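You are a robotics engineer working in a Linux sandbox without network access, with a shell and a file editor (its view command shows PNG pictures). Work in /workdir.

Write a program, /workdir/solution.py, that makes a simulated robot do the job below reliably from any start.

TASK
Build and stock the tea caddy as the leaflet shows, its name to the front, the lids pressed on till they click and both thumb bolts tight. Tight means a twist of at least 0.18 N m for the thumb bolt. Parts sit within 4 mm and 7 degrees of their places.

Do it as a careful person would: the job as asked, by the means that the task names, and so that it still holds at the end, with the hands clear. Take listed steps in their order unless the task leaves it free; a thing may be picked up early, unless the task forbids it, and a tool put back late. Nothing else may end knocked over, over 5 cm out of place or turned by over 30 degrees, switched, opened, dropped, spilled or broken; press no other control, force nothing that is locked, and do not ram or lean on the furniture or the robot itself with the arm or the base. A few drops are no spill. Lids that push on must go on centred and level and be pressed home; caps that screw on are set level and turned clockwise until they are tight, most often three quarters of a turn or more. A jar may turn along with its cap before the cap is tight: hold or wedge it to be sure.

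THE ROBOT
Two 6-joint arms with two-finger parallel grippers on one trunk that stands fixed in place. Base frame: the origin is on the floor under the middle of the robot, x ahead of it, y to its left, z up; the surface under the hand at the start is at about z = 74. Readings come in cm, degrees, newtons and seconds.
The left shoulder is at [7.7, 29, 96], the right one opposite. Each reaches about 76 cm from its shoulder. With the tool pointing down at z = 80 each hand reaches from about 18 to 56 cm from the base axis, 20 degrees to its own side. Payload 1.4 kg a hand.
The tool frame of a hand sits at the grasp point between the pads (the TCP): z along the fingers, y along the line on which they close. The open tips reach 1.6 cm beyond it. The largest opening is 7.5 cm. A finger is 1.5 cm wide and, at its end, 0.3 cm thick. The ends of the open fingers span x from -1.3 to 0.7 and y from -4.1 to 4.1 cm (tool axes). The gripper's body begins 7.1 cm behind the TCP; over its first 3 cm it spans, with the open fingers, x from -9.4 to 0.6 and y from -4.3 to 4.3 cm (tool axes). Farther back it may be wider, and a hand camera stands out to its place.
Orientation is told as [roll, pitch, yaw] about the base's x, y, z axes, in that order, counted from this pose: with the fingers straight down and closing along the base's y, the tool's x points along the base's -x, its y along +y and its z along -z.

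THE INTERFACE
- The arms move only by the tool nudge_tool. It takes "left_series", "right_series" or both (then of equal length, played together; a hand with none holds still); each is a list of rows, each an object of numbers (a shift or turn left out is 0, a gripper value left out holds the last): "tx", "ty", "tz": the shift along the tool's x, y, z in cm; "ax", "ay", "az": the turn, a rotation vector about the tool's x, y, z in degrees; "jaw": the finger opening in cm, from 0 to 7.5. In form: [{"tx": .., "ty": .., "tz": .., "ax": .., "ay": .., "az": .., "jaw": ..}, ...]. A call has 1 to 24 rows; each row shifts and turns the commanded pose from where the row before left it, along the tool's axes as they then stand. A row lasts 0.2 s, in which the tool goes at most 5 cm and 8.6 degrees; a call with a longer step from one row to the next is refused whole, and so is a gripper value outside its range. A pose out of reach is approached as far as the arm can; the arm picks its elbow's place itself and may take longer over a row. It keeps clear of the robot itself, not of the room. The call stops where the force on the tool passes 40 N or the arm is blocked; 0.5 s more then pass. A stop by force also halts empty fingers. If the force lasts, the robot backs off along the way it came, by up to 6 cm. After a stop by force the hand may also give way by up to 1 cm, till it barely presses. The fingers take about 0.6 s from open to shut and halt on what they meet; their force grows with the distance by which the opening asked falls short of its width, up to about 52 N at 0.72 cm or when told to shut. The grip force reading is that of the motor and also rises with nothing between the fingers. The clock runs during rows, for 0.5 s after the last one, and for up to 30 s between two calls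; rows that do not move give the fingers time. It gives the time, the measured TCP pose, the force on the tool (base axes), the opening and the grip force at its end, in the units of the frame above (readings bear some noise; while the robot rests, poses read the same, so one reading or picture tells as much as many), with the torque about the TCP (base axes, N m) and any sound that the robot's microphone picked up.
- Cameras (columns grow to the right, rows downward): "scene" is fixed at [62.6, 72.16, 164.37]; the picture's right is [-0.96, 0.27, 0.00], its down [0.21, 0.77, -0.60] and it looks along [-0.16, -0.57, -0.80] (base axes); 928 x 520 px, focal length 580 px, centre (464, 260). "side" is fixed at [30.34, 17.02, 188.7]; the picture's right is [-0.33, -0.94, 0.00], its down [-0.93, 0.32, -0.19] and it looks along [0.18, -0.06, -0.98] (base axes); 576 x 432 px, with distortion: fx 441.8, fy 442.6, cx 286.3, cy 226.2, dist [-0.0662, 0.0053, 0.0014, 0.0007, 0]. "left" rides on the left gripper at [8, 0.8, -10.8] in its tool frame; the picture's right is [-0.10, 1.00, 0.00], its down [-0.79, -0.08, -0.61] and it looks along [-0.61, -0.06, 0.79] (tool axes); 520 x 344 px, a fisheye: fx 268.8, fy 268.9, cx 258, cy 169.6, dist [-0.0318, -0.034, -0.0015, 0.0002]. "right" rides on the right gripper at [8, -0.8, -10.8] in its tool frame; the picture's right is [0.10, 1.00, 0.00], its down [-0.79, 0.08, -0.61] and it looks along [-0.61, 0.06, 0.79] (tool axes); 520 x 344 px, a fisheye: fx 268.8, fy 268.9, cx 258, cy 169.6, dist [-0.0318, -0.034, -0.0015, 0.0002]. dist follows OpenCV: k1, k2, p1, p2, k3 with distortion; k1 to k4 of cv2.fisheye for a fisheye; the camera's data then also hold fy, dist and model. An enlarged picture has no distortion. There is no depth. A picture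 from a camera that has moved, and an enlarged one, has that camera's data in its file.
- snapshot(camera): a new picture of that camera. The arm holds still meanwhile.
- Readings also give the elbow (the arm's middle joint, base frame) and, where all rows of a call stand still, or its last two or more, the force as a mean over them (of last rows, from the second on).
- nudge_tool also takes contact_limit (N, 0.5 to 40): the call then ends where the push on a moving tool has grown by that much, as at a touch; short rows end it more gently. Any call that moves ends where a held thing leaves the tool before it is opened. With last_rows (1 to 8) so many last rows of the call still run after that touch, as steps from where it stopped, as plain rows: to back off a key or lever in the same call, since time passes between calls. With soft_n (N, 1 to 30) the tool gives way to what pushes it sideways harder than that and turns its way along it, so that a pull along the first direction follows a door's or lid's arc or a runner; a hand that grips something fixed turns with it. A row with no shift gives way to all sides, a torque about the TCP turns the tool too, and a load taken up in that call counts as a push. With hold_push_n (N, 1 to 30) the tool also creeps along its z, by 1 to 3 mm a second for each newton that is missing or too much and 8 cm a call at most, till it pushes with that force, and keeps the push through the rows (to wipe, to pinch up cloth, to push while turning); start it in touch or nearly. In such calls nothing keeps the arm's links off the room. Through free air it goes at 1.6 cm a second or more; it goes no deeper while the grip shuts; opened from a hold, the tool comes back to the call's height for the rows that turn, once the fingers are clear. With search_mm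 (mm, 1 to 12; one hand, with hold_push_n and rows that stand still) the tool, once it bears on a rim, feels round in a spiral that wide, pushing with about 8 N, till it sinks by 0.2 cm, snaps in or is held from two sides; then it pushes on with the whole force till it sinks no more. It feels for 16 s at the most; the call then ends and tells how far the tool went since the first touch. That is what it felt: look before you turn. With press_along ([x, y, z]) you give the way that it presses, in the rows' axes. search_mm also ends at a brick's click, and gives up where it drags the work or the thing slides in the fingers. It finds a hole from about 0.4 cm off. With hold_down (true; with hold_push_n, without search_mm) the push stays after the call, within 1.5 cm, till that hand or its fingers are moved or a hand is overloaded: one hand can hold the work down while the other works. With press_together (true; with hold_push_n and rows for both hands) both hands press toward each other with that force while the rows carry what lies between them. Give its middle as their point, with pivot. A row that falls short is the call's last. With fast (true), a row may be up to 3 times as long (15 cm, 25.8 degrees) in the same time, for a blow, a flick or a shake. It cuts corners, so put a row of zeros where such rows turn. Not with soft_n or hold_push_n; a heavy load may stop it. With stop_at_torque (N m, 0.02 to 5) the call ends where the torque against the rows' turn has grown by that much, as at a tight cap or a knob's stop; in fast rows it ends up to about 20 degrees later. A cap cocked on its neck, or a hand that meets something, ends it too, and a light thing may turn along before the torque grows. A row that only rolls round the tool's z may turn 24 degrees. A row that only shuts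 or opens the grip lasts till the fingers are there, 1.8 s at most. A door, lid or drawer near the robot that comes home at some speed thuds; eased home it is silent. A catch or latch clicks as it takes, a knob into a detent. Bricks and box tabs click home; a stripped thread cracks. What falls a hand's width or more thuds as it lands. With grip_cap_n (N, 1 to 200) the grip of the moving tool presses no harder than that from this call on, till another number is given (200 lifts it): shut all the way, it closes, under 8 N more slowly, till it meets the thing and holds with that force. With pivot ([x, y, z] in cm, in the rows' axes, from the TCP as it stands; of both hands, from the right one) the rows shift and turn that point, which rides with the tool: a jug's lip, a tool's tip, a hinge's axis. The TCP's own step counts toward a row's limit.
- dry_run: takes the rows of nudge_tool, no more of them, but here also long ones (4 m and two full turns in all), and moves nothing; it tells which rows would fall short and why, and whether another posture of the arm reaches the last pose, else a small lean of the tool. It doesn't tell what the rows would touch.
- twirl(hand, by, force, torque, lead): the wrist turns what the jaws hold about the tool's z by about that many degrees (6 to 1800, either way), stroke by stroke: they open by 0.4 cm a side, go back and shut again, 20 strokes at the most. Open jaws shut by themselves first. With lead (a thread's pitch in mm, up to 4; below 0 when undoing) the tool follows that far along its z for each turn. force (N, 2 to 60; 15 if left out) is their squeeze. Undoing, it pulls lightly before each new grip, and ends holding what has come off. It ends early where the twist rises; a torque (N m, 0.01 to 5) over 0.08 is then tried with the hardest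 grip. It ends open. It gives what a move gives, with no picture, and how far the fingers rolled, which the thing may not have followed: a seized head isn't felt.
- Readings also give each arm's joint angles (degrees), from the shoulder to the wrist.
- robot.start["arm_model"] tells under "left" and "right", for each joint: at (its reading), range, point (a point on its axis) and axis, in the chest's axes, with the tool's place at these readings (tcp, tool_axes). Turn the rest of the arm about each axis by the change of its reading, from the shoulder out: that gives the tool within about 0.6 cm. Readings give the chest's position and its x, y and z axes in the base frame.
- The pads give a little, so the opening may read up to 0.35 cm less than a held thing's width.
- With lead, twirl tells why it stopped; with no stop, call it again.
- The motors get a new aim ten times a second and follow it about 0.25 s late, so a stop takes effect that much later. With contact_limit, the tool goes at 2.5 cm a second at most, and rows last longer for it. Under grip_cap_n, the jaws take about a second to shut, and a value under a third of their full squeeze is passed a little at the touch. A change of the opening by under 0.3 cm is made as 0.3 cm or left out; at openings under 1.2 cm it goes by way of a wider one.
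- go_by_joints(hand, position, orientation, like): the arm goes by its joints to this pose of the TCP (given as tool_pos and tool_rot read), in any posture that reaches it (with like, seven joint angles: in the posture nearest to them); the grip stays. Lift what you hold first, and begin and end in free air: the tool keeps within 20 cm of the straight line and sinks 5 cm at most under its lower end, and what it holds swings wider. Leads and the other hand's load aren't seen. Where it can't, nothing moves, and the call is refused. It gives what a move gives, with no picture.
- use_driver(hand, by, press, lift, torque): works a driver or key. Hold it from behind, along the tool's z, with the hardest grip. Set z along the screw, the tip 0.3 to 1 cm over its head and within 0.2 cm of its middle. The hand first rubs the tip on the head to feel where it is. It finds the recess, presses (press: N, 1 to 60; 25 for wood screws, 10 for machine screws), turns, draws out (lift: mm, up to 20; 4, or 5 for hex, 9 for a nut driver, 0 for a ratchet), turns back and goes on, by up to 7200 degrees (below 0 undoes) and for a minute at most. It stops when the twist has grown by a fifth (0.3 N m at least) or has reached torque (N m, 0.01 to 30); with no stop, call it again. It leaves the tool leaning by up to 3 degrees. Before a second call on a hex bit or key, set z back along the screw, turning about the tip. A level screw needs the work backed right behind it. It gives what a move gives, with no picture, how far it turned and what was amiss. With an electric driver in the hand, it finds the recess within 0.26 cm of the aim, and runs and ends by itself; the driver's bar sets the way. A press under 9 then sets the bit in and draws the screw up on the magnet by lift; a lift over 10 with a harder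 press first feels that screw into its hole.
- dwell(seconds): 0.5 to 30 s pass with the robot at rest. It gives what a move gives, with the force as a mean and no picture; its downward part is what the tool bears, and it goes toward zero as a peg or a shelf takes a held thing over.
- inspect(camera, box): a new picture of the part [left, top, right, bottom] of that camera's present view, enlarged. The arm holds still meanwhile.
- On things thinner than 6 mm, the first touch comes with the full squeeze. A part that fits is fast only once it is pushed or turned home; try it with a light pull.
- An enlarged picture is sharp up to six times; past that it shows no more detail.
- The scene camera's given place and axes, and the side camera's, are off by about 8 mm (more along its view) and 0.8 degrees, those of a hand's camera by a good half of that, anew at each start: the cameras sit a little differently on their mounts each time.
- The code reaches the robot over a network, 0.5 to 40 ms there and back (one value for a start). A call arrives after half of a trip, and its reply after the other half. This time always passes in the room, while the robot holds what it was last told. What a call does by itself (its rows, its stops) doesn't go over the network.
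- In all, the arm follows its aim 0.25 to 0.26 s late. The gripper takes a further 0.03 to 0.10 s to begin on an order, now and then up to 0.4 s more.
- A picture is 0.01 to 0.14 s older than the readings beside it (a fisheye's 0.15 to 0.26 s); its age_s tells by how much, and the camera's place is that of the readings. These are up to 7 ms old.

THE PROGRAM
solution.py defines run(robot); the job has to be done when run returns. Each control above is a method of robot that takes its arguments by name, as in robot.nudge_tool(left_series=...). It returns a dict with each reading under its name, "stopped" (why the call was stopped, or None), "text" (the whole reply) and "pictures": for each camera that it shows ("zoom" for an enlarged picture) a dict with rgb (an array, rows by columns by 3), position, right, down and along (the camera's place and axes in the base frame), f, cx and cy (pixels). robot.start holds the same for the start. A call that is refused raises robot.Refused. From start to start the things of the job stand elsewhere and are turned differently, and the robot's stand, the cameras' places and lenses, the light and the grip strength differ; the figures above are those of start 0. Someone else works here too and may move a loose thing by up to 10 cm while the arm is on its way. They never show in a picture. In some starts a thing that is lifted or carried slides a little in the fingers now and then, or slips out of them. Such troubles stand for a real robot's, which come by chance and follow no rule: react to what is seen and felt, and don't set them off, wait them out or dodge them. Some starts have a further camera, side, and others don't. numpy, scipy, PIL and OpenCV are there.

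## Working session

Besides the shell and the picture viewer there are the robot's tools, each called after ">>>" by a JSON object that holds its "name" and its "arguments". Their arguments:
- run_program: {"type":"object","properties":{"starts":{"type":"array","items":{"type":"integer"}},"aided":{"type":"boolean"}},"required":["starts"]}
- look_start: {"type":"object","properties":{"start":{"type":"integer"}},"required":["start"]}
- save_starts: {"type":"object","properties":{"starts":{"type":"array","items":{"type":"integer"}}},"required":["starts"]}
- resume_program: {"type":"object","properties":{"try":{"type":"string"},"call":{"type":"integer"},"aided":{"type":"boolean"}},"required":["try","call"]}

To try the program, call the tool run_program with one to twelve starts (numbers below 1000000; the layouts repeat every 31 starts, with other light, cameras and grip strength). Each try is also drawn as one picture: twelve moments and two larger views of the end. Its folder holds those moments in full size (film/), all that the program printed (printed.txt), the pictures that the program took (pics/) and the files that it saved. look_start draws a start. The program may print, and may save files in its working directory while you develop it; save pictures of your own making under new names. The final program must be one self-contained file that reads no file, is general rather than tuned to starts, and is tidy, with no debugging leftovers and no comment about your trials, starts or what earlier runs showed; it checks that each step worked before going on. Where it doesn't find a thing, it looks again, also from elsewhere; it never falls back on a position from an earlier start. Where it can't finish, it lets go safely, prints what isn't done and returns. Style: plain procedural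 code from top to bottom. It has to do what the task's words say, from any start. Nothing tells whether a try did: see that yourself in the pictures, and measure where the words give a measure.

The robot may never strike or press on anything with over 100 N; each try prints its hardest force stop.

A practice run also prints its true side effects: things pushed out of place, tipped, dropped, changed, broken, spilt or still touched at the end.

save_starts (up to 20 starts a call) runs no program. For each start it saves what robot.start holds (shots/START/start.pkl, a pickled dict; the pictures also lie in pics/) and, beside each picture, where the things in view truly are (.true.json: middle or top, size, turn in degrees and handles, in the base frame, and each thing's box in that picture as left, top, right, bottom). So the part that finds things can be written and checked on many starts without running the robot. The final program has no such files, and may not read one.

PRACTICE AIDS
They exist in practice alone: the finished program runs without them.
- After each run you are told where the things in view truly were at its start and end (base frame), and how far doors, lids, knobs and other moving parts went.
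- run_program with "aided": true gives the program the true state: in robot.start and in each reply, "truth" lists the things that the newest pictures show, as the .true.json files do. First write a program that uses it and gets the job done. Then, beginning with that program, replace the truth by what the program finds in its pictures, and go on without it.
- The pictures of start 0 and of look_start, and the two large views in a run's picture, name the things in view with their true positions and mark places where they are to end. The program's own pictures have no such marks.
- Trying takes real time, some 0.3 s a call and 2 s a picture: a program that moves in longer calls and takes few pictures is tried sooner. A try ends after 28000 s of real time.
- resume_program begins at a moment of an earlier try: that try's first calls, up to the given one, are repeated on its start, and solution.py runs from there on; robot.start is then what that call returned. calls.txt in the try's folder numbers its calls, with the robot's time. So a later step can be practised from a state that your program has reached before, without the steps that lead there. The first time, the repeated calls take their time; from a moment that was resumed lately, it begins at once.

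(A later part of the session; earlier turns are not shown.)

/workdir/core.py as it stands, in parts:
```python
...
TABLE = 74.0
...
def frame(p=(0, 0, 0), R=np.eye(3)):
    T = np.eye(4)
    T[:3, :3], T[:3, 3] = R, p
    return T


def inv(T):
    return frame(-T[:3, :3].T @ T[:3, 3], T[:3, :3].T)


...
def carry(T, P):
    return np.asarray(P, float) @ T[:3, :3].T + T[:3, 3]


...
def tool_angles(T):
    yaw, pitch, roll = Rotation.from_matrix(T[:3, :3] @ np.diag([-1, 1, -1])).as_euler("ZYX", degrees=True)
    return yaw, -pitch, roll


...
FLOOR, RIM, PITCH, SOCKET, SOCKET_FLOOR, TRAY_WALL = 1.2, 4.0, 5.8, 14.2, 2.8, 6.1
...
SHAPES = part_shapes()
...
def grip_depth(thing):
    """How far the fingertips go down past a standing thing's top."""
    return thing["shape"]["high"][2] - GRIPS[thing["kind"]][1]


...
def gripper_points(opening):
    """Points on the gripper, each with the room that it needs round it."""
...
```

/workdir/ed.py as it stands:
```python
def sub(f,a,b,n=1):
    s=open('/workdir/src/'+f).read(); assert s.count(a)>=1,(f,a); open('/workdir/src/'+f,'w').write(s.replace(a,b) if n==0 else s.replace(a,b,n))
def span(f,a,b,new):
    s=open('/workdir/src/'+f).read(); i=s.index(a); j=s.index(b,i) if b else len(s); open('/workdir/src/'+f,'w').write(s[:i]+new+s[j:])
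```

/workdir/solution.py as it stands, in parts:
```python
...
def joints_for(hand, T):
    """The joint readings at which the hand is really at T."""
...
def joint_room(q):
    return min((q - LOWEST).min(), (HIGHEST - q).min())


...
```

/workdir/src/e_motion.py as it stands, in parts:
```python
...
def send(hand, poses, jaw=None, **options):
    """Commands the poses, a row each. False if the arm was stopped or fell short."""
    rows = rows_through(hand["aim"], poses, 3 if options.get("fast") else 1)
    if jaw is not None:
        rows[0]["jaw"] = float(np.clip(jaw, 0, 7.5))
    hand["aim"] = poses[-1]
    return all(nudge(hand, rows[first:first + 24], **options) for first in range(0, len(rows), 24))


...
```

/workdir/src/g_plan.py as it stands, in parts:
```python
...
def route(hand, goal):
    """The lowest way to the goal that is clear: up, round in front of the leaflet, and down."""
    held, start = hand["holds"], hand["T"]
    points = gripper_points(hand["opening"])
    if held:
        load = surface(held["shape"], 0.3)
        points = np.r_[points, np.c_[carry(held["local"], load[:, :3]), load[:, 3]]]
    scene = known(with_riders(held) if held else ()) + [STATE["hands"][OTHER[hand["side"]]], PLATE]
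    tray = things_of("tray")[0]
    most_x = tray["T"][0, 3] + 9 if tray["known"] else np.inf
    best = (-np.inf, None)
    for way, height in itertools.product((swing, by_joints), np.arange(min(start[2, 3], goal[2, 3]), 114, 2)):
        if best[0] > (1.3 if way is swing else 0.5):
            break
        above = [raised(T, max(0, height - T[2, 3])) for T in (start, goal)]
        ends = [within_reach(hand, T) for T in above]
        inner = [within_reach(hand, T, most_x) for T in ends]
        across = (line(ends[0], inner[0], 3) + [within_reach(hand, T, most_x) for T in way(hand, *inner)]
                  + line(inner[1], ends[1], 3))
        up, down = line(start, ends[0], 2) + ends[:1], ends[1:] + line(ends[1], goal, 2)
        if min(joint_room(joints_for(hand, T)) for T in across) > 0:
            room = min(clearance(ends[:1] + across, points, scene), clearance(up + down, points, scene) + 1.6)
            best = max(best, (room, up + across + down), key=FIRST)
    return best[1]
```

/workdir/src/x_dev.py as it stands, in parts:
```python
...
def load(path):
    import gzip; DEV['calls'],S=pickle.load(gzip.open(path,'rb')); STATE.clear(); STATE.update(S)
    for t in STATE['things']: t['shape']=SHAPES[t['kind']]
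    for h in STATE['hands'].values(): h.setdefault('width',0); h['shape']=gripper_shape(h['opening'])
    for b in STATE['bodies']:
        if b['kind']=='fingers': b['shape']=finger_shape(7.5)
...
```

```bash
cd /workdir && cat src/i_handle.py
```

```text
# ---------------------------------------------------------------- picking up and putting down

def foot_points(thing):
    """The corners of a thing's underside, in its own frame; of a round thing, two points on its axis."""
    low, high = thing["shape"]["low"], thing["shape"]["high"]
    if not thing["shape"]["symmetry"]:
        return np.array([0 * UP, 2 * UP])
    return np.array([(x, y, 0) for x in (low[0], high[0]) for y in (low[1], high[1])])


def is_long(thing):
    """Whether a thing's ends may lie outside the close view of a hand's camera."""
    return thing["kind"] in ("bar", "long divider")


def play(thing, shift, turn, tip=0.0):
    """The doubt about a thing that may have shifted and turned a little."""
    turns = thing["shape"]["symmetry"] or has_fallen(thing)
    return np.array([shift, shift, shift if tip else 0, tip, tip, turn if turns else 0])


def sight(hand, thing):
    """Measures a thing that the hand has come to. False if it isn't where it was."""
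    base, before, T = base_of(thing), remember(), thing["T"]
    for rider in with_riders(base)[1:]:
        if rider is thing or base["kind"] != "tray":
            loosen(rider, play(rider, 0.05, 0.3, 0.5))
    doubts, about = [play(base, 0.2, 1), play(base, 2, 10)], frame(middle_of(base))
    for from_side in (True,) if is_long(thing) or has_fallen(thing) else (False, True):
        if look(hand, thing, doubts, about, from_side, base) > 0.48:
            return norm(between(T, thing["T"]) / np.repeat([1.5, 10], 3)) < 1
        recall(before)
    if base is not thing and base["kind"] != "tray" and look(hand, base, doubts[:1], about, True) > 0.55:
        put(thing, thing["T"], None, play(thing, 0.3, 2))
    base_of(thing)["lost"] = True
    return False


def lies_as_believed(hand, thing):
    """Looks which end of a fallen thing is its top. If it is the other one, the filter is put right."""
    T, model, scene = thing["T"], thing["shape"], whole_scene([thing])
    middle, upward = frame(model["middle"]), np.eye(3)[np.abs(T[2, :3]).argmax()]
    turned = T @ middle @ frame(R=rot(180 * upward)) @ inv(middle)
    P, lead = carry(T, np.random.default_rng(0).uniform(model["low"], model["high"], (1500, 3))), 0
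    for view in [take_view(hand["side"])] + side_views(hand, focus_on(thing)):
        register(view)
        eye, uv = view["camera"]["T"][:3, 3], project(view, P)
        like = [likeness(sample(view["image"], uv[None])[0], render([dict(T=pose, shape=model)] + scene, eye,
                                                                    unit(P - eye))[0]) for pose in (T, turned)]
        lead += np.nansum((like[1] - like[0]) * in_picture(view, uv)) / len(P)
    if lead < 0.003 or thing["kind"] == "post":
        return True
    put(thing, turned, None, play(thing, 0.3, 2, 2))
    return False


def take_hold(hand, thing):
    """Shuts the fingers on a thing, which then rides with the hand. False if they don't close on it."""
    set_jaw(hand, 0, grip_cap_n=30 if is_stock(thing) else 200)
    if not grips(hand, thing):
        return False
    if thing["on"]:
        loosen(base_of(thing), sliding(0.15, 0.5))
    # The fingers square the thing up and centre it between them.
    local = inv(hand["T"]) @ thing["T"]
    if thing["shape"]["symmetry"]:
        across = local[:3, np.abs(local[1, :3]).argmax()]
        turn = np.cross(across * np.sign(across[1]), [0, 1, 0])
    else:
        turn = np.cross(local[:3, 2], unit(local[:3, 2] * [1, 0, 1]))
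    local = frame(PAD, rot(np.degrees(turn))) @ frame(-PAD) @ local
    off_centre = carry(local, thing["shape"]["middle"])[1]
    local[1, 3] -= off_centre - np.sign(off_centre) * TRAY_WALL * (thing["kind"] == "tray")
    put(thing, hand["T"] @ local, hand, np.array([0.15, 0.1, 0.15, 0.7, 1.2, 0.7]), hand["T"] @ frame(PAD))
    hand["holds"], thing["lost"] = thing, False
    return True


def put_in(thing, seat):
    put(thing, seat_pose(seat), seat["on"], play(thing, 0.05, 0.4))
    thing["sunk"] = seat["sunk"]


def let_go(hand, seat):
    """Opens the fingers a little, draws them off and looks whether the thing sits in the seat."""
    thing, hand["holds"] = hand["holds"], None
    set_jaw(hand, loose_opening(hand["width"]))
    put_in(thing, seat)
    drive(hand, line(hand["T"], raised(hand["T"], grip_depth(thing) + 2)))
    return is_seated(hand, thing, seat)


def is_seated(hand, thing, seat):
    """Looks whether a thing that should be in this seat is there."""
    doubts = [play(thing, 0.07, 0.5, 0.7), play(thing, 0.6, 6, 6.0)] if seat["sunk"] else [play(thing, 0.3, 3)]
    borne = look(hand, thing, doubts, None, is_long(thing), jolted=not is_stock(thing))
    seen = borne > (0.28 if is_stock(thing) else 0.35)
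    seated = has_clicked(thing) if thing["kind"] == "lid" else seen and is_home(thing, seat)
    if seated and seat["sunk"]:
        put_in(thing, seat)
    return seated or not seat["sunk"]


def measure_held(hand, slip, from_side, jolted=False):
    """Measures how the held thing sits in the fingers, and where the things round it are."""
    thing = hand["holds"]
    # Between the pads, a part with flat faces can only slide and swivel.
    rock = 0.2 if thing["shape"]["symmetry"] else 1
    doubts = [slip * np.array([0.2, 0.04 * rock, 0.2, 0.4 * rock, 2.5, 0.4 * rock]),
              np.array([0.8, 0.1 * rock, 0.8, rock, 8, rock])]
    return look(hand, thing, doubts, hand["T"] @ frame(PAD), from_side or is_long(thing), jolted=jolted)


def reach(move):
    """Comes down on a thing as planned and takes hold of it. False if that fails."""
    hand, thing, G, way, depth = (move[name] for name in ("hand", "thing", "G", "way", "depth"))
    hand["width"], opening = move["width"], wide_opening(move["width"])
    for height in (depth + 6, depth + 1):
        above = within_reach(hand, raised(thing["T"] @ G, height, way))
        moved = travel(hand, above, opening) if height > depth + 1 else drive(hand, line(hand["T"], above))
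        if not (moved and sight(hand, thing)):
            return False
    if has_fallen(thing) and not lies_as_believed(hand, thing):
        return False
    H = thing["T"] @ G
    settle(hand, raised(H, depth + 0.6, way), within=0.15, tries=2)
    drive(hand, line(raised(H, depth + 0.6, way), H, 0.7))
    settle(hand, H, within=0.15, tries=3)
    if norm(between(H, hand["T"])[:3]) < 0.45:
        if has_fallen(thing) and LYING_GRIPS[thing["kind"]][2] < 0.3:
            press(hand, 2, 2)
        if take_hold(hand, thing):
            return True
    set_jaw(hand, opening)
    drive(hand, line(hand["T"], raised(H, depth + 1, way)))
    return False


def pick(move):
    """Picks a thing up as planned, and lifts it clear."""
    hand, thing = move["hand"], move["thing"]
    park(STATE["hands"][OTHER[hand["side"]]], [move["H"], move["end"]])
    if base_of(thing)["lost"] or norm(between(thing["T"] @ move["G"], move["H"])[:3]) > 2 or not reach(move):
        return False
    rise = thing["sunk"] + 1.5 + np.clip(TABLE - corners_of(thing)[:, 2].min(), 0, 4)
    drive(hand, line(hand["T"], within_reach(hand, raised(hand["T"], rise)), 0.7))
    measure_held(hand, 1, False)
    return True


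def hand_over(giver, seats):
    """Passes a thing that was picked up lying to the other hand. Gives the seat that it can go to, or None."""
    thing, failed = giver["holds"], []
    for _ in range(4):
        move = plan_hand_over(giver, thing, inv(thing["local"]), seats, failed)
        if move["cost"] == np.inf:
            break
        park(move["hand"], [move["offer"]])
        arrived = travel(giver, move["offer"])
        measure_held(giver, 2, False, True)
        if arrived and reach(move):
            giver["holds"] = None
            set_jaw(giver, wide_opening(giver["width"]))
            drive(giver, line(giver["T"], giver["T"] @ frame((0, 0, -8))))
            park(giver, [move["end"]])
            measure_held(move["hand"], 2, True, True)
            return move["seat"]
        failed.append(move)
    return None


def held_at(hand, seat, height):
    """The hand's pose that has the held thing so high over its seat."""
    return raised(seat_pose(seat), height) @ inv(hand["holds"]["local"])


def off_seat(thing, seat):
    """How far a thing's underside is off its seat: sideways, and up."""
    feet = foot_points(thing)
    off = carry(thing["T"], feet) - carry(seat_pose(seat), feet)
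    return norm(off[:, :2]).max(), off[:, 2].mean()


def is_home(thing, seat):
    aside, height = off_seat(thing, seat)
    return aside < 0.55 and height < 0.35


def has_clicked(thing):
    """Whether the thing is a lid that has been heard to snap in since it was picked up."""
    return thing["kind"] == "lid" and any(sound in STATE["heard"] for sound in ("snap", "click"))


def click_home(hand):
    """Presses a lid harder and harder till it is heard to snap in, and takes the push off again.

    A tilted hand that is just told to go down pushes outward too, and tips the tin. So each joint is led by as much
    as it gives way under an upright push; the wrist by no more than the robot allows before it takes it for blocked.
    """
    lid, side = hand["holds"], hand["side"]
    for most in np.repeat([[15, 9], [15, 7.5], [15, 5.5]], 3, axis=1):
        q = hand["on"]["q"]
        give = np.degrees([(forward(q, side) - forward(q + 0.01 * a, side))[2, 3] for a in np.eye(6)]) / STIFFNESS
        for force in range(6, 34, 3):
            pushing = forward(q + np.clip(force * give, -most, most), side)
            if has_clicked(lid) and force > 18 or not send(hand, [pushing] * 3):
                break
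        send(hand, [forward(q, side)] * 2)
        if has_clicked(lid):
            break


def touched(seat):
    """Allows for the push that a part may have given to what its seat is in."""
    if seat["on"]:
        loosen(base_of(seat["on"]), sliding(0.2, 0.7))


def wriggle(hand, seat):
    """Poses that let the held thing down on a small helix, so that it finds its way in under a light touch.

    Where it bears on a rim, the hand tends to skid away from the arm's foot; the poses lean against that.
    """
    inward, poses = unit((FOOT * [1, SIDE[hand["side"]], 1] - hand["T"][:3, 3]) * [1, 1, 0]), []
    for part in np.linspace(0, 1, 47)[1:]:
        angle, fade = 8 * np.pi * part, min(1, 8 * (1 - part))
        size, depth = min(3 * part, fade), np.interp(part, [0, 0.1, 0.85, 1], [-0.2, 0.15, 0.55, 0.9])
        aside = spin(0.6 * size * np.sin(1.5 * angle), 0.25 * size * np.array([np.cos(angle), np.sin(angle), 0]))
        pose = held_at(hand, dict(seat, local=seat["local"] @ aside), max(seat["sunk"] - depth, 0))
        poses.append(raised(pose, 0.5 * fade * np.clip(depth, 0, 0.5), inward))
    return poses


def line_up(hand, seat):
    """Brings the held thing just over its seat's rim. False if it stays off to a side."""
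    thing, sunk = hand["holds"], seat["sunk"]
    for _ in range(3):
        free = settle(hand, held_at(hand, seat, sunk + 0.4), carry(thing["local"], foot_points(thing)), 0.07, 5)
        measure_held(hand, 0.3 if free else 1, sunk > 0, not free)
        if off_seat(thing, seat)[0] < (0.12 if sunk else 0.4):
            break
    return off_seat(thing, seat)[0] < 0.4


def is_awkward(hand, seat, early, grip):
    """Whether the held thing has swivelled so far from this grip that the hand has no room to bring it home."""
    thing, points = hand["holds"], gripper_points(7.5)
    over, home = held_at(hand, seat, seat["sunk"] + 0.4), held_at(hand, seat, early)
    return (lean(inv(grip) @ thing["local"]) > 20 or joint_room(joints_for(hand, over)) < 2.5
            or clearance([home], points[points[:, 2] < -7], nearby(home, [thing])) < -0.3)


def insert(hand, seat, early):
    """Lets the held thing down into its seat till it is early cm short of home. False if it won't go in."""
    thing, sunk, grip = hand["holds"], seat["sunk"], hand["holds"]["local"].copy()
    entered, lid = max(sunk - 0.9, early), thing["kind"] == "lid" and sunk > 0
    within = max(sunk - 0.45, entered + 0.35)
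    # The robot's own search would swivel a divider in the fingers, or a lid in a tilted hand, so there it comes last.
    gently = "divider" in thing["kind"] and sunk > 0 or lid and tool_angles(hand["T"])[1] > 27
    for attempt in range(6):
        lined_up, before = line_up(hand, seat), thing["local"].copy()
        if lined_up:
            straight = line(held_at(hand, seat, sunk + 0.4), held_at(hand, seat, entered), 0.35)
            drive(hand, wriggle(hand, seat) if gently and not (lid and attempt % 2) else straight, True)
            if off_seat(thing, seat)[1] > within and (attempt > 3 or not gently):
                press(hand, 8, search_mm=4)
                press(hand, 1, 8)
                touched(seat)
                measure_held(hand, 1, True, True)
            aside, height = off_seat(thing, seat)
            if has_clicked(thing) or aside < 0.5 and -0.5 < height < within:
                home = held_at(hand, seat, early or -0.4)
                drive(hand, line(held_at(hand, seat, max(height, early)), home, 0.5), True)
                if thing["kind"] == "bolt" and not is_home(thing, seat):
                    drive(hand, wriggle(hand, dict(seat, local=raised(seat["local"], -0.4), sunk=0.7)), True)
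                touched(seat)
                if lid:
                    click_home(hand)
                if lid or off_seat(thing, seat)[1] < early + 0.35:
                    return True
        drive(hand, line(hand["T"], raised(hand["T"], max(sunk + 1.2 - off_seat(thing, seat)[1], 0.5))))
        touched(seat)
        measure_held(hand, 1, True, True)
        # The side that has ridden up in the fingers was on the rim, so the aim moves toward the side that has sunk.
        low_side = (inv(before) @ thing["local"])[:3, 2] * [1, 1, 0]
        if lined_up and norm(low_side) > 0.03 and ("divider" in thing["kind"] or is_stock(thing)):
            seat = dict(seat, local=seat["local"] @ frame(0.3 * 0.8 ** attempt * unit(low_side)))
        if is_awkward(hand, seat, early, grip):
            break
    return False


def carry_to(hand, seat):
    """Brings the held thing over a seat. Gives the seat turned as the thing will sit, and how early to let go."""
    thing = hand["holds"]
    for _ in range(3):
        _, H, early = place_stance(hand, thing, seat_pose(seat), seat["sunk"], inv(thing["local"]))
        if H is None:
            break
        seat = dict(seat, local=seat["local"] @ inv(seat_pose(seat)) @ raised(H, -early) @ thing["local"])
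        arrived = travel(hand, within_reach(hand, held_at(hand, seat, seat["sunk"] + 2.2)))
        measure_held(hand, 1, seat["sunk"] > 0, not arrived)
        if arrived and (seat["on"] is None or sight(hand, seat["on"])):
            return seat, early
        if seat["on"] and not relocate([base_of(seat["on"])["kind"]]):
            break
    return None, 0


def place(hand, seat):
    """Puts the held thing into a seat and looks whether it is in. If it won't go in, it stays in the hand."""
    seat, early = carry_to(hand, seat)
    return seat is not None and insert(hand, seat, early) and let_go(hand, seat)


def way_stations(thing, goal, seats):
    """Seats where a thing on its way to the goal can be left for a new grip."""
    kind = thing["kind"]
    if kind in ("long divider", "short divider", "bolt"):
        holder, places, sunk = HOLDERS[kind]
        spots = [seat for seat in seats if seat["kind"] == kind and seat is not goal]
        spots += [dict(on=things_of(holder)[0], local=local, sunk=sunk) for local in places if kind != "bolt"]
        return [spot for spot in spots
                if all(norm((other["T"] - seat_pose(spot))[:2, 3]) > 1.5 for other in things_of(kind))]
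    turn = heading(things_of("tray")[0]["T"][:, 0])
    return [dict(on=None, local=spin(turn, spot), sunk=0) for spot in free_spots(thing)]


def candidates(kind):
    return [thing for thing in known() if thing["kind"] == kind and not thing["done"] and not thing["lost"]]


def choose_move(seat, seats, failed):
    """The next move toward filling a seat, straight there or to a way station."""
    end, things = (seat_pose(seat), seat["sunk"]), candidates(seat["kind"])
    things = [thing for thing in things if norm((thing["T"] - end[0])[:3, 3]) < 3] or things
    standing = [thing for thing in things if not has_fallen(thing)]
    moves = [dict(plan_move(thing, (thing["T"], thing["sunk"]), end, failed), seat=seat) for thing in standing]
    for thing in standing:
        for spot in way_stations(thing, seat, seats):
            stop, extra = (seat_pose(spot), spot["sunk"]), 1.2 if spot["sunk"] else 0.6
            if min(move["cost"] for move in moves) > 2.4:
                move = plan_move(thing, (thing["T"], thing["sunk"]), stop, failed)
                if move["cost"] < np.inf:
                    moves.append(dict(move, cost=move["cost"] + extra + plan_move(thing, stop, end)["cost"], seat=spot))
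    for thing in filter(has_fallen, things):
        if len(failed) > 1 or all(move["cost"] == np.inf for move in moves):
            moves.append(plan_fetch(thing, [seat] + way_stations(thing, seat, seats), failed))
    return min(moves, key=lambda move: move["cost"], default=dict(cost=np.inf))


def lower_anyhow(hand):
    """Lowers a thing that hangs aslant in the fingers till it touches a free place. False if none is reached."""
    thing = hand["holds"]
    corners = carry(inv(hand["T"]), corners_of(thing))
    tilts = sorted(range(-20, 50, 10), key=lambda tilt: lean(tool(UP, 0, tilt) @ thing["local"]))
    for tilt, spot in itertools.product(tilts, free_spots(thing)):
        turned = [tool(0 * UP, yaw, tilt) for yaw in range(-90, 91, 30)]
        poses = [frame(spot - np.r_[carry(T, corners).mean(0)[:2], carry(T, corners)[:, 2].min()]) @ T for T in turned]
        H = stance(hand, poses, 3, 7.5, known([thing]))[1]
        if H is not None and travel(hand, raised(H, 2)):
            return drive(hand, line(hand["T"], H, 0.5), True)
    return False


def set_down(hand, origin):
    """Gets rid of a thing that would not go into its seat: back where it came from, or else somewhere safe."""
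    thing = hand["holds"]
    on_table = [dict(on=None, local=frame(spot), sunk=0) for spot in free_spots(thing)]
    for seat in [origin] + way_stations(thing, None, []) + on_table:
        if hand["holds"]:
            place(hand, seat)
    if hand["holds"] and lower_anyhow(hand):
        find_dropped(hand, [])


def find_dropped(hand, seats):
    """Looks where a thing has got to that slipped out: into one of these seats, or onto the table."""
    thing, hand["holds"] = hand["holds"], None
    T = thing["T"]
    set_jaw(hand, 7.5)
    drive(hand, line(hand["T"], within_reach(hand, raised(hand["T"], 4))))
    for seat in seats:
        if norm((seat_pose(seat) - T)[:2, 3]) < 3:
            pose = min(alike(thing, seat_pose(seat)), key=lambda pose: norm(between(pose, T)[3:]))
            put(thing, pose, seat["on"], play(thing, 0.1, 1))
            thing["sunk"] = seat["sunk"]
            if look(hand, thing, [play(thing, 0.2, 2, 1)], None, True) > 0.5:
                return
    put(thing, spin(heading(T[:, 0]), (*T[:2, 3], TABLE)), None, sliding(3, 20))
    thing.update(sunk=0, lost=True)


def plan_drag(thing):
    """How to draw a thing in a little: the hand, its pose with the shut fingertips on the thing's top, and the shift.

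    The stroke is too short to overturn a carton, and goes along its diagonal if it can.
    """
    hand = STATE["hands"]["left" if thing["T"][1, 3] > 0 else "right"]
    top, scene = np.r_[middle_of(thing)[:2], corners_of(thing)[:, 2].max()], known([thing])
    out = unit((top - FOOT * [1, SIDE[hand["side"]], 1]) * [1, 1, 0])
    shifts = [shift for shift in (rot([0, 0, aside]) @ out * -3.2 for aside in (0, 20, -20, 45, -45))
              if top[0] > STATE["front"] + 12
              and clearance([raised(frame(shift) @ thing["T"], 1)], surface(thing["shape"], 0.6), scene) > 0]
    shifts.sort(key=lambda shift: np.abs(shift @ thing["T"][:3, :3]).max() + shift @ out)
    for along, shift in itertools.product([0] if has_fallen(thing) else np.arange(1.6, -1.5, -0.4), shifts):
        poses = [tool(top + along * out, heading(out) + yaw, tilt) @ spin(roll) @ frame(-FINGER[0][0] * UP)
                 for yaw in (0, -12, 12) for tilt in range(30, 75, 5) for roll in (0, 45, -45, 75, -75)]
        poses = [T for T in poses if stance(hand, [raised(frame(shift) @ T, -0.1)], 2, 0, scene)[1] is not None]
        H = stance(hand, poses, 2, 0, scene)[1]
        if H is not None:
            return hand, H, shift
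    return None


def drag(thing):
    """Draws a flat-topped thing that can't be gripped toward the robot. False if no finger gets onto it.

    If the thing stays behind, the stroke is made again with the fingertips aimed deeper.
    """
    plan = thing["shape"]["symmetry"] and (is_stock(thing) or has_fallen(thing)) and plan_drag(thing)
    if not plan:
        return False
    (hand, H, shift), start = plan, middle_of(thing)
    park(STATE["hands"][OTHER[hand["side"]]], [H])
    for depth in (0.4, 1.0, 1.5):
        if not (travel(hand, within_reach(hand, raised(H, 3)), 0) and sight(hand, thing)):
            break
        down = raised(frame(middle_of(thing) - start) @ H, -depth)
        settle(hand, within_reach(hand, raised(down, depth + 1)), within=0.2)
        drive(hand, line(hand["T"], down, 0.3) + line(down, frame(shift) @ down, 0.2), True)
        drive(hand, line(hand["T"], raised(hand["T"], 3)))
        put(thing, frame(shift / 2) @ thing["T"], None, sliding(1, 8), frame(middle_of(thing)))
        sight(hand, thing)
        if thing["lost"] or norm(middle_of(thing) - start) > 1.5:
            break
    return True


def sits_in(thing, seat):
    """Whether a thing that has been put down is where the seat wants it."""
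    return not thing["lost"] and thing["on"] is seat["on"] and any(
        is_home(thing, dict(seat, local=local)) for local in alike(thing, seat["local"]))


def carry_out(move):
    """Makes a move. Gives the seat that the thing has got into, or None."""
    thing, seat = move["thing"], move["seat"]
    origin, STATE["heard"] = dict(on=thing["on"], local=thing["local"], sunk=thing["sunk"]), ""
    try:
        if pick(move):
            seat = hand_over(move["hand"], move["choices"]) if "choices" in move else seat
            if seat and place(thing["on"], seat):
                return seat
            if is_held(thing):
                set_down(thing["on"], origin)
    except Dropped:
        find_dropped(thing["on"], [origin, move["seat"]])
        if has_clicked(thing) or thing["kind"] != "lid" and sits_in(thing, move["seat"]):
            return move["seat"]
    return None


def fill(seat, seats):
    """Brings a part of the right kind into the seat. False if that can't be done."""
    failed, kind = [], seat["kind"]
    for thing in candidates(kind):
        if sits_in(thing, seat):
            thing["done"] = True
            return True
    for _ in range(30):
        relocate([kind, "tray"] + [HOLDERS[kind][0]] if kind in HOLDERS else [kind, "tray"])
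        move = choose_move(seat, seats, failed)
        if any(move["cost"] > (4.5 if thing["T"][0, 3] > 72 else 99) and drag(thing) for thing in candidates(kind)):
            continue
        if move["cost"] == np.inf or len(failed) > 8:
            return False
        reached = carry_out(move)
        if reached is seat:
            move["thing"]["done"] = True
            return True
        if is_held(move["thing"]):
            return False
        failed += [] if reached else [move]
    return False


def all_seats():
    """Where the parts go, in the leaflet's order: on what, in which pose there, and how deep that sits."""
    tray = things_of("tray")[0]
    rows = [("long divider", tray, frame((0, 0, FLOOR)), RIM - FLOOR)]
    rows += [("short divider", tray, spin(90, (x, 0, FLOOR)), RIM - FLOOR) for x in (-PITCH, 0, PITCH)]
    for y, kinds in ((-PITCH / 2, CARTONS), (PITCH / 2, TINS + ("beaker",))):
        rows += [(kind, tray, frame(((i - 1.5) * PITCH, y, FLOOR)), RIM - FLOOR) for i, kind in enumerate(kinds)]
    rows += [("lid", things_of(kind)[0], frame((0, 0, TIN_HEIGHT - 0.65)), 0.65) for kind in TINS]
    rows += [("post", tray, frame((x, 0, SOCKET_FLOOR)), RIM - SOCKET_FLOOR) for x in (-SOCKET, SOCKET)]
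    rows += [("bar", tray, frame((0, 0, BAR_LEVEL)), BAR_RECESS)]
    rows += [("bolt", tray, frame((x, 0, THREAD_LEVEL)), BAR_LEVEL + BAR_HEIGHT - THREAD_LEVEL)
             for x in (-SOCKET, SOCKET)]
    return [dict(kind=kind, on=on, local=local, sunk=sunk) for kind, on, local, sunk in rows]
```

```bash
cd /workdir && cat src/w_run.py src/k_tray.py; sed -n 60,135p src/h_look.py; cat tmp/m5.py; grep -n "LOWEST\|HIGHEST\|def joint_room" -A1 src/a_head.py
```

```text
# ---------------------------------------------------------------- the job

def build():
    """Does the leaflet's steps in their order, till one fails. Gives those that are left undone."""
    seats = all_seats()
    steps = ["name to the front"] + [seat["kind"] + " in place" for seat in seats] + ["bolt tight"] * 2
    survey(least=3)
    if not things_of("tray")[0]["known"]:
        return steps
    STATE["front"] = min(corners_of(thing)[:, 0].min() for thing in known())
    if not name_to_front():
        return steps
    for number, seat in enumerate(seats):
        if not fill(seat, seats):
            return steps[1 + number:]
        print(f"{steps[1 + number].capitalize()} after {STATE['reply']['time']:.0f} s.")
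    return ["bolt tight" for seat in seats[-2:] if not tighten(seat)]


def withdraw(hand):
    """Takes a hand away from the work. What it still holds is first let down till it rests on something."""
    if hand["holds"]:
        hand["holds"] = None
        press(hand, 3, 24)
        set_jaw(hand, 7.5)
        drive(hand, line(hand["T"], within_reach(hand, raised(hand["T"], 5))))
    travel(hand, lookout(hand, 0), 7.5)


def run(robot):
    set_up(robot)
    try:
        undone = build()
    except robot.Refused as refusal:
        undone = [f"all that was left when the robot refused a call ({refusal})"]
    for hand in sorted(STATE["hands"].values(), key=lambda hand: hand["parked"] is not None):
        withdraw(hand)
    print("Not done: " + ", ".join(undone) + "." if undone else "The tea caddy is built and stocked.")
# ---------------------------------------------------------------- the name to the front

def lettering(hand, tray):
    """The share of light marks in the middle of the tray's near face, beyond that at its ends; None if unseen."""
    x, z = np.meshgrid(np.arange(-11, 11, 0.1), np.arange(0.6, 3.4, 0.1))
    face = np.stack([x, 0 * x - 6.65, z], -1)
    view = take_view(hand["side"], carry(tray["T"], face[::6, ::20].reshape(-1, 3)))
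    if not (view and register(view)):
        return None
    P, eye = carry(tray["T"], face), view["camera"]["T"][:3, 3]
    uv, depth = project(view, P), cast(whole_scene(), eye, unit(P - eye).reshape(-1, 3))[0]
    seen = in_picture(view, uv) & (depth.reshape(x.shape) > norm(P - eye) - 0.3)
    middle, ends = seen & (np.abs(x) < 5), seen & (np.abs(x) > 7)
    if min(middle.mean(), ends.mean()) < 0.15:
        return None
    level = sample(view["image"], uv)[..., :2].mean(-1)
    light = level > 1.2 * np.median(level[middle | ends])
    return light[middle].mean() - light[ends].mean()


def shows_name(tray):
    """Whether the name is on the face toward the robot; None if that face can't be seen."""
    if tray["T"][1, 0] > 0:
        put(tray, tray["T"] @ spin(180), None, sliding(0.3, 0.5))
    for number in (2, 1):
        for hand in STATE["hands"].values():
            travel(hand, lookout(hand, number), 7.5)
            search([take_view(hand["side"])])
        shares = [share for hand in STATE["hands"].values() if (share := lettering(hand, tray)) is not None]
        if shares:
            return bool(max(shares) > 0.1)
    return None


def half_turn(hand, H, G, start, turn, rise):
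    """The hand's way from its grip H on the tray: up, away from the leaflet, round, and back over the tray's place."""
    near = frame((38, 10 * SIDE[hand["side"]], TABLE + rise), start[:3, :3])
    first, last = [within_reach(hand, raised(T, rise)) for T in (H, start @ spin(turn) @ G)]
    circle = [near @ spin(turn * part) @ G for part in np.linspace(0.12, 0.88, 28)]
    return [first] + line(first, circle[0], 1.5) + circle[1:] + line(circle[-1], last, 1.5)


def plan_turn(tray):
    """The best way for one hand to turn the tray round by a long wall: a move with a path, or None.

    To reach the far wall the fingers may have to come aslant or askew; the tray squares up as it is lifted.
    """
    start, scene, tips, best = tray["T"], known([tray]), GRIPS["tray"][1], dict(cost=np.inf)
    opening, points = wide_opening(GRIPS["tray"][0]), surface(tray["shape"], 0.3)
    for slant, skew, along, tilt, wall, flip, hand in itertools.product(
            (0, 6, 12, 17), (0, -6, 6), (0, -2.5, 2.5), (0, -12, 12), (-TRAY_WALL, TRAY_WALL), (0, 180),
            STATE["hands"].values()):
        G = spin(flip, (0, wall, 0)) @ grip_pose(tilt, along, tips)
        H = start @ frame((0, wall, tips + 0.025 * slant), rot([slant, 0, skew])) @ frame((0, -wall, -tips)) @ G
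        cost, end = slant / 8 + abs(skew) / 4 + abs(along) / 2 + abs(tilt) / 30, start @ spin(180) @ G
        cost += sum(stance(hand, [T], 3, opening, scene)[0] for T in (H, end)) if cost < best["cost"] else 0
        for rise, turn in itertools.product((7, 10, 13, 16), (180, -180)) if cost < best["cost"] else ():
            path = half_turn(hand, H, G, start, turn, rise)
            if (min(joint_room(joints_for(hand, T)) for T in path[::2]) > 1
                    and clearance([T @ inv(G) for T in path[::2]], points, scene + [PLATE]) > 2):
                best = dict(new_move(cost, hand, tray, start, H, end), path=path)
                break
    return best if best["cost"] < np.inf else None


def name_to_front():
    """Sees to it that the tray's name faces the robot. False if it doesn't in the end."""
    tray = things_of("tray")[0]
    for _ in range(4):
        named = shows_name(tray) if relocate(["tray"]) else None
        if named is not False:
            return bool(named)
        move = plan_turn(tray)
        if not move:
            return False
        hand, path, seat = move["hand"], move["path"], dict(on=None, local=tray["T"] @ spin(180), sunk=0)
        park(STATE["hands"][OTHER[hand["side"]]], path[::6])
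        try:
            if pick(move):
                if not (drive(hand, line(hand["T"], path[0]) + path) and measure_held(hand, 2, False, True)
                        and insert(hand, seat, 0)):
                    return False
                let_go(hand, seat)
        except Dropped:
            find_dropped(hand, [])
    return False


    if missing(kinds):
        search([take_view(name) for name in STATE["cameras"]])
    return not missing(kinds) or survey(kinds)


def park(hand, goals=()):
    """Takes a hand out of the other's way to its goals; if there is room, to where its camera watches the tray."""
    mine, other = arm_line(hand, lookout(hand, 1)).reshape(-1, 1, 1, 3), STATE["hands"][OTHER[hand["side"]]]
    number = 1 if all(norm(mine - arm_line(other, raised(T, 6))).min() > 17 for T in goals) else 0
    if hand["parked"] != number and travel(hand, lookout(hand, number), 7.5):
        hand["parked"] = number
        search([take_view(hand["side"])])


def side_views(hand, focus):
    """Enlarged pictures of these points from the two other cameras that see most of them."""
    scene, ranked = whole_scene(), []
    for name, camera in STATE["cameras"].items():
        eye = camera["T"][:3, 3]
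        if name != hand["side"] and camera["placed"] and (name not in SIDE or STATE["hands"][name]["parked"] == 1):
            depth, owner = cast(scene, eye, unit(focus - eye))[:2]
            open_view = (depth > norm(focus - eye) - 4) & in_picture(camera["whole"], project(camera["whole"], focus))
            open_view &= np.array(["rows" in scene[k] and scene[k]["kind"] != "hand" or k < 0 for k in owner])
            if open_view.mean() > 0.3:
                ranked.append((open_view.mean() + 0.1 * (name in SIDE), name, focus[open_view]))
    views = [take_view(name, shown) for _, name, shown in sorted(ranked, key=lambda option: -option[0])[:2]]
    return [view for view in views if view]


def focus_on(thing):
    """Points that fill the room round what shows of a thing; of a held one, round its lower part."""
    corners = corners_of(thing, 1.0)
    focus = corners[0] + np.random.default_rng(0).random((80, 3)) @ (corners[[4, 2, 1]] - corners[0])
    if is_held(thing):
        focus[:, 2] = np.minimum(focus[:, 2], thing["T"][2, 3] + 5) - 1
    else:
        focus[:, 2] = np.maximum(focus[:, 2], thing["T"][2, 3] + thing["sunk"])
    return focus


def look(hand, thing, doubts, about=None, from_side=False, base=None, jolted=False):
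    """Measures a thing (with its base, if given) in new pictures, and gives how well it is borne out.

    Of two doubts about its pose, the wider one is believed only if the pictures then fit well and clearly better;
    more readily if the thing was jolted. A side view that does not agree is left out.
    """
    views, group = [take_view(hand["side"])], [member for member in with_riders(base or thing) if member["known"]]
    if from_side or edges(views[0], group, whole_scene())["weight"].sum() < 20:
        views += side_views(hand, focus_on(thing))
    views = [view for view in views if register(view, group) or view is views[0]]
    own = [member is thing for member in group].index(True)
    scene, before = whole_scene(), remember()
    while True:
        needed = likely = -1
        for doubt in doubts:
            loosen(group[0], doubt, about)
            tally = measure(views, group, scene)
            borne = min(support(tally), support(tally[:, :, own]) + 0.1 if tally[1, :, own, 0].sum() > 8 else 1)
            each = [support(tally[:, k]) if tally[1, k, :, 0].sum() > 3 else 1 for k in range(len(views))]
            score = (borne + min(borne, min(each) + 0.15)) / 2
            colour = colour_fit(views[0], group, whole_scene(group))[0]
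            if score > needed and colour >= likely:
                best, sides, after, likely = borne, each[1:], remember(), 0.7 * colour
                needed = max(score + 0.12, 0.58) if jolted else max(score + 0.2, 0.66)
            recall(before)
            if score > 0.64:
                break
        if min(sides, default=1) > 0.35:
            recall(after)
            return best
        views.pop(1 + int(np.argmin(sides)))


import sys,gzip
exec(open('/workdir/mock.py').read().split("if __name__")[0])
m=start('28'); seats=all_seats()
for h in STATE['hands'].values(): print(h['side'],h['T'][:3,3],np.round(tool_angles(h['T'])),h['on']['q'],joints_for(h,h['T']),joint_room(joints_for(h,h['T'])))
mv=choose_move(seats[0],seats,[]); h=mv['hand']
goal=within_reach(h,raised(mv['H'],mv['depth']+6)); print(route(h,goal) is not None, mv['thing']['lost'], base_of(mv['thing'])['lost'], between(mv['thing']['T']@mv['G'],mv['H']))
ld=things_of('long divider')[0]; put_in(ld,seats[0]); ld['done']=True
d=things_of('short divider')[0]; put_in(d,seats[3]); mv=choose_move(seats[1],seats,[]); print(mv['cost'],mv['hand']['side'],between(mv['thing']['T']@mv['G'],mv['H']))
goal=within_reach(h,raised(mv['H'],mv['depth']+6))
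for n in range(4):
    h['T']=lookout(h,n); print(n,route(h,goal) is not None)
108:LOWEST = np.array([-100.0, -60, 17, -87, 3, -117])
109:HIGHEST = np.array([120.0, 116, 160, 87, 177, 117])
110-
--
179:def joint_room(q):
180:    return min((q - LOWEST).min(), (HIGHEST - q).min())
181-
```

```bash
cd /workdir && cat > tmp/p.py <<'EOF'
from ed import *
sub('e_motion.py','''    """Commands the poses, a row each. False if the arm was stopped or fell short."""''',
 '''    """Commands the poses, a row each, and in the last one the fingers. False if the arm was stopped or fell short."""''')
sub('e_motion.py','rows[0]["jaw"]','rows[-1]["jaw"]')
sub('g_plan.py','''    best = (-np.inf, None)
    for way, height''','''    # A joint that is at its limit to begin with may stay there for the first part of the way.
    best, needed = (-np.inf, None), min(0, joint_room(joints_for(hand, start)) - 1)
    for way, height''')
sub('g_plan.py','for T in across) > 0:','for T in across) > needed:')
EOF
PYTHONPATH=. python3 tmp/p.py && ./build.sh && diff solution.py tmp/solution_052.py; grep -n "jaw" src/[a-w]*.py | grep -v set_jaw; OMP_NUM_THREADS=1 timeout 100 python3 tmp/m5.py; ls shots | tr '\n' ' '
```

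```text
831c831
<     """Commands the poses, a row each, and in the last one the fingers. False if the arm was stopped or fell short."""
---
>     """Commands the poses, a row each. False if the arm was stopped or fell short."""
834c834
<         rows[-1]["jaw"] = float(np.clip(jaw, 0, 7.5))
---
>         rows[0]["jaw"] = float(np.clip(jaw, 0, 7.5))
1448,1449c1448
<     # A joint that is at its limit to begin with may stay there for the first part of the way.
<     best, needed = (-np.inf, None), min(0, joint_room(joints_for(hand, start)) - 1)
---
>     best = (-np.inf, None)
1459c1458
<         if min(joint_room(joints_for(hand, T)) for T in across) > needed:
---
>         if min(joint_room(joints_for(hand, T)) for T in across) > 0:
src/e_motion.py:40:def send(hand, poses, jaw=None, **options):
src/e_motion.py:43:    if jaw is not None:
src/e_motion.py:44:        rows[-1]["jaw"] = float(np.clip(jaw, 0, 7.5))
src/e_motion.py:49:def drive(hand, path, touching=False, jaw=None, repeats=2, **options):
src/e_motion.py:64:    if not send(hand, poses + poses[-1:], jaw, **options):
src/h_look.py:14:def travel(hand, goal, jaw=None):
src/h_look.py:17:    return path is not None and drive(hand, path, jaw=jaw)
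left [ 27.96  17.4  103.29] [-7.  2. -4.] [26.27  8.55 83.95 88.21 90.54 26.17] [26.27  8.55 83.95 88.21 90.54 26.17] -1.2128066252207503
right [ 33.57 -16.4   98.15] [15.  6. -1.] [22.83 10.8  92.49 70.72 89.39  9.58] [22.83 10.8  92.49 70.72 89.39  9.58] 16.27682223723515
True False False [-0. -0.  0.  0.  0. -0.]
0.8848212998694516 left [-0.  0.  0.  0.  0.  0.]
0 True
1 True
2 True
3 True
0 1 10 11 12 13 14 15 16 17 18 19 2 25 26 3 4 5 6 7 8 9 
```

```bash
cd /workdir && ls runs | tail -8; ls runs/052_start57 | head; cat runs/052_start57/printed.txt | head -40; cat mock.py | head -70
```

```text
050_start25
050_start26
051_start25
052_start28
052_start29
052_start30
052_start57
053_start28
calls.txt
film
film.png
pics
printed.txt
solution.py
Long divider in place after 92 s.
Short divider in place after 144 s.
Short divider in place after 185 s.
Short divider in place after 222 s.
Sugar in place after 569 s.
Coffee in place after 604 s.
Creamer in place after 662 s.
Cocoa in place after 711 s.
Black tea in place after 752 s.
Green tea in place after 787 s.
Camomile in place after 822 s.
Beaker in place after 880 s.
Lid in place after 964 s.
Lid in place after 1024 s.
Lid in place after 1077 s.
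Post in place after 1130 s.
Post in place after 1172 s.
Bar in place after 1214 s.
Bolt in place after 1268 s.
Bolt in place after 1306 s.
Bolt tight: 0.52 N m.
Bolt tight: 0.55 N m.
The tea caddy is built and stocked.
"""Control-flow smoke test: ideal arms, no vision."""
import sys,os,time,pickle
exec(open('/workdir/core.py').read())
def look(hand,thing,*a,**k): return .9
def take_view(*a,**k): return None
def lies_as_believed(*a): return True
def survey(*a,**k): return True
FRICTION=FRICTION*0
def search(v):
    for t in STATE['things']: t['lost']=False
exec(open('/workdir/src/x_dev.py').read().split("def look(hand,thing")[0]+"def drive(hand,path"+open('/workdir/src/x_dev.py').read().split("def drive(hand,path")[1].split("def packed")[0])
class Mock:
    def __init__(s): s.T={k:h['on']['read'].copy() for k,h in STATE['hands'].items()}; s.o={k:7.5 for k in SIDE}; s.t=0; s.turn=0; s.text=''; s.stop=None
    def reply(s):
        r=dict(time=s.t,text=s.text,stopped=s.stop,pictures={})
        for k in SIDE:
            y,t,ro=tool_angles(s.T[k]); r.update({k+'_tool_pos':s.T[k][:3,3].tolist(),k+'_tool_rot':[ro,-t,y],k+'_opening':s.o[k],k+'_ft_force':[0,0,0],k+'_ft_torque':[0,0,.3*(s.turn>700 and s.o[k]<3)]})
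        return r
    def nudge_tool(s,**k):
        DEV['calls']+=1; s.text=''; s.stop=None; s.t+=.5
        for side in SIDE:
            rows=k.get(side+'_series',[]); assert len(rows)<=24; f=3 if k.get('fast') else 1
            for row in rows:
                x=np.array([row.get(n,0) for n in('tx','ty','tz','ax','ay','az')]); assert norm(x[:3])<=5*f and norm(x[3:])<=8.6*f,x
                s.T[side]=s.T[side]@screw(x); s.t+=.2
                if 'stop_at_torque' in k:
                    s.turn+=abs(x[5])
                    if s.turn>700: s.stop='torque'; break
                if 'jaw' in row:
                    h=STATE['hands'][side]; p=carry(h['T'],PAD); near=[t for t in known() if t['kind'] in GRIPS and (np.abs(np.clip(q:=carry(inv(t['T']),p),t['shape']['low'],t['shape']['high'])-q)<.85).all()]
                    w=[h['width'] for t in near if h['width']<s.o[side]+.1]
                    s.o[side]=max([row['jaw']]+w[-1:])
            if rows and 'hold_push_n' in k: s.text='heard: snap'
        return s.reply()
def start(s):
    STATE.clear(); STATE.update(pickle.load(open(f'/workdir/tmp/S{s}.pkl','rb'))); STATE['heard']=''
    for t in STATE['things']: t.update(shape=SHAPES[t['kind']],sunk=HOLDERS[t['kind']][2] if t['kind'] in HOLDERS else 0,lost=False,done=False)
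    for h in STATE['hands'].values(): h.update(parked=None,adrift=True,aim=h['on']['read'],holds=None,width=0)
    for h in STATE['hands'].values(): h['shape']=gripper_shape(7.5)
    m=STATE['robot']=Mock(); DEV.update(log=open(f'/workdir/tmp/mock{s}.txt','w'),calls=0); STATE['reply']=m.reply()
    STATE['front']=min(corners_of(t)[:,0].min() for t in known()); tray=things_of('tray')[0]
    if tray['T'][1,0]>0: put(tray,tray['T']@spin(180),None,sliding(.1,.1))
    return m
if __name__=='__main__':
  for s in sys.argv[1:]:
    m=start(s); t0=time.time(); seats=all_seats()
    r=[fill(seat,seats) for seat in seats]
    for n in (18,19): m.turn=0; r.append(tighten(seats[n]))
    print(s,''.join('.X'[not x] for x in r),DEV['calls'],'%.0f'%m.t,'real %.0f'%(time.time()-t0),flush=True)
```

```bash
cd /workdir && grep -n "" runs/052_start57/calls.txt | awk -F'[: ]+' '1' | grep -E " 8(6[5-9]|7[0-9]|8[0-9])(\.[0-9]+)? ?s" | cut -c1-260 | head -30; head -3 runs/052_start57/calls.txt | cut -c1-200; grep -n "^FINGER" -A3 src/*.py
```

```text
614:614 872.8 s nudge_tool
615:615 875.0 s nudge_tool
616:616 875.0 s snapshot
617:617 875.1 s inspect
618:618 877.0 s nudge_tool
619:619 878.2 s nudge_tool
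620:620 879.9 s nudge_tool
621:621 880.0 s snapshot
622:622 885.7 s nudge_tool
623:623 885.7 s snapshot
624:624 888.0 s nudge_tool
1 3.2 s nudge_tool
2 6.4 s nudge_tool
3 6.5 s snapshot
src/b_shapes.py:28:FINGER = ((1.65, -0.58, 0.53, 0.29), (0.3, -1.8, 0.67, 0.43), (-1.2, -2.75, 0.67, 0.7), (-3.2, -4.0, 0.72, 1.47),
src/b_shapes.py-29-          (-6.3, -8.5, 0.85, 2.5))
src/b_shapes.py-30-
src/b_shapes.py-31-
```

```bash
cd /workdir && ls runs/052_start57/pics | wc -l; cat > tmp/q.py <<'EOF'
import json,glob,os
exec(open('/workdir/core.py').read())
fs=sorted(glob.glob('runs/052_start57/pics/*.json'))
print(open(fs[5]).read()[:900])
print(SHAPES['beaker']['high'],FLOOR,TABLE,grip_depth(dict(kind='beaker',shape=SHAPES['beaker'])))
EOF
python3 tmp/q.py; grep -c "snapshot\|inspect" runs/052_start57/calls.txt; head -621 runs/052_start57/calls.txt | grep -c "snapshot\|inspect"; ls runs/052_start57/pics | grep png | sed -n '300,305p'
```

```text
806
{"position": [11.53, -41.8, 112.38], "right": [0.17, 0.985, -0.0316], "down": [0.5961, -0.0773, 0.7992], "along": [0.7846, -0.1547, -0.6003], "f": 268.8, "cx": 258.0, "cy": 169.6, "fy": 268.9, "dist": [-0.0318, -0.034, -0.0015, 0.0002], "model": "fisheye", "age_s": 0.182}
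[2.55 2.55 7.41] 1.2 74.0 2.01
399
243
712_zoom.png
713_left.png
719_left.png
720_zoom.png
721_zoom.png
733_left.png
```

```bash
cd /workdir && cat > tmp/q.py <<'EOF'
import json,glob,os
exec(open('/workdir/core.py').read())
for f in sorted(glob.glob('runs/052_start57/pics/6[012]*.json')):
    if 'zoom' in f: continue
    d=json.load(open(f)); 
    if 'right' not in f and 'left' not in f: continue
    side='left' if 'left' in f.split('/')[-1] else 'right'; s=1 if side=='left' else -1
    C=np.array([d['right'],d['down'],d['along']]).T
    M=np.array([[-0.1*s,1,0],[-.79,-.08*s,-.61],[-.61,-.06*s,.79]]).T
    R=C@np.linalg.inv(M); p=np.array(d['position'])-R@[8,.8*s,-10.8]
    T=frame(p,R); P=carry(T,gripper_points(5.7)[:,:3])
    print(f.split('/')[-1],p.round(1),np.round(tool_angles(T)),P[:,2].min().round(1))
EOF
python3 tmp/q.py; python3 sheet2.py tmp/s.png runs/052_start57 616 621 623 2>&1 | tail -1; cat sheet2.py | head -20
```

```text
601_left.json [49.3  0.7 86.7] [-71.  52.  -0.] 85.3
603_left.json [53.9 36.4 89.1] [ 2. 26. -2.] 87.3
605_left.json [53.6 36.5 83.8] [ 2. 26. -2.] 82.0
610_left.json [53.1 36.5 81.9] [ 2. 25. -2.] 80.1
613_left.json [49.  -4.5 87.1] [-55.  25.  -2.] 85.3
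615_left.json [49.  -4.5 87. ] [-55.  25.  -2.] 85.2
622_left.json [49.1 -5.1 85.4] [-55.  27.  -2.] 83.6
628_left.json [49.4 -5.3 86.6] [-55.  28.  -2.] 84.8
IndexError: list index out of range
import sys,glob,os,re
from PIL import Image, ImageDraw
out,run=sys.argv[1:3]; names=sys.argv[3:]
W,H=400,300; n=len(names); cols=4
sheet=Image.new('RGB',(W*cols,H*((n+cols-1)//cols)))
for i,name in enumerate(names):
    p=glob.glob(f'runs/{run}/pics/{int(name):03d}_*.png')[0]
    im=Image.open(p).convert('RGB'); im.thumbnail((W,H)); sheet.paste(im,(i%cols*W,i//cols*H))
    ImageDraw.Draw(sheet).text((i%cols*W+3,i//cols*H+3),os.path.basename(p),fill=(255,255,0))
sheet.save(out)
```

```bash
cd /workdir && ls runs/052_start57/pics | grep png | awk -F_ '$1>=600 && $1<=665' | tr '\n' ' '; sed -n 596,634p runs/052_start57/calls.txt | tr '\n' ';'; python3 sheet2.py tmp/s.png 052_start57 $(ls runs/052_start57/pics | grep png | awk -F_ '$1>=613 && $1<=660 {print $1+0}' | head -12)
```

```text
601_left.png 603_left.png 605_left.png 610_left.png 613_left.png 614_zoom.png 615_left.png 622_left.png 623_zoom.png 628_left.png 631_left.png 633_left.png 640_left.png 643_left.png 644_zoom.png 645_left.png 651_left.png 652_zoom.png 657_left.png 658_zoom.png 662_left.png 663_zoom.png 596 845.3 s nudge_tool;597 847.6 s nudge_tool;598 847.6 s snapshot;599 847.7 s inspect;600 848.7 s snapshot;601 850.1 s nudge_tool;602 851.1 s nudge_tool;603 852.0 s nudge_tool;604 853.0 s nudge_tool;605 853.9 s nudge_tool;606 853.9 s snapshot;607 854.0 s inspect;608 855.6 s nudge_tool;609 856.5 s nudge_tool;610 857.5 s nudge_tool;611 857.5 s snapshot;612 857.5 s inspect;613 859.8 s nudge_tool;614 872.8 s nudge_tool;615 875.0 s nudge_tool;616 875.0 s snapshot;617 875.1 s inspect;618 877.0 s nudge_tool;619 878.2 s nudge_tool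;620 879.9 s nudge_tool;621 880.0 s snapshot;622 885.7 s nudge_tool;623 885.7 s snapshot;624 888.0 s nudge_tool;625 890.7 s nudge_tool;626 894.6 s nudge_tool;627 894.6 s snapshot;628 895.2 s snapshot;629 895.2 s inspect;630 895.3 s inspect;631 897.0 s snapshot;632 897.1 s snapshot;633 897.1 s snapshot;634 897.2 s snapshot;
```

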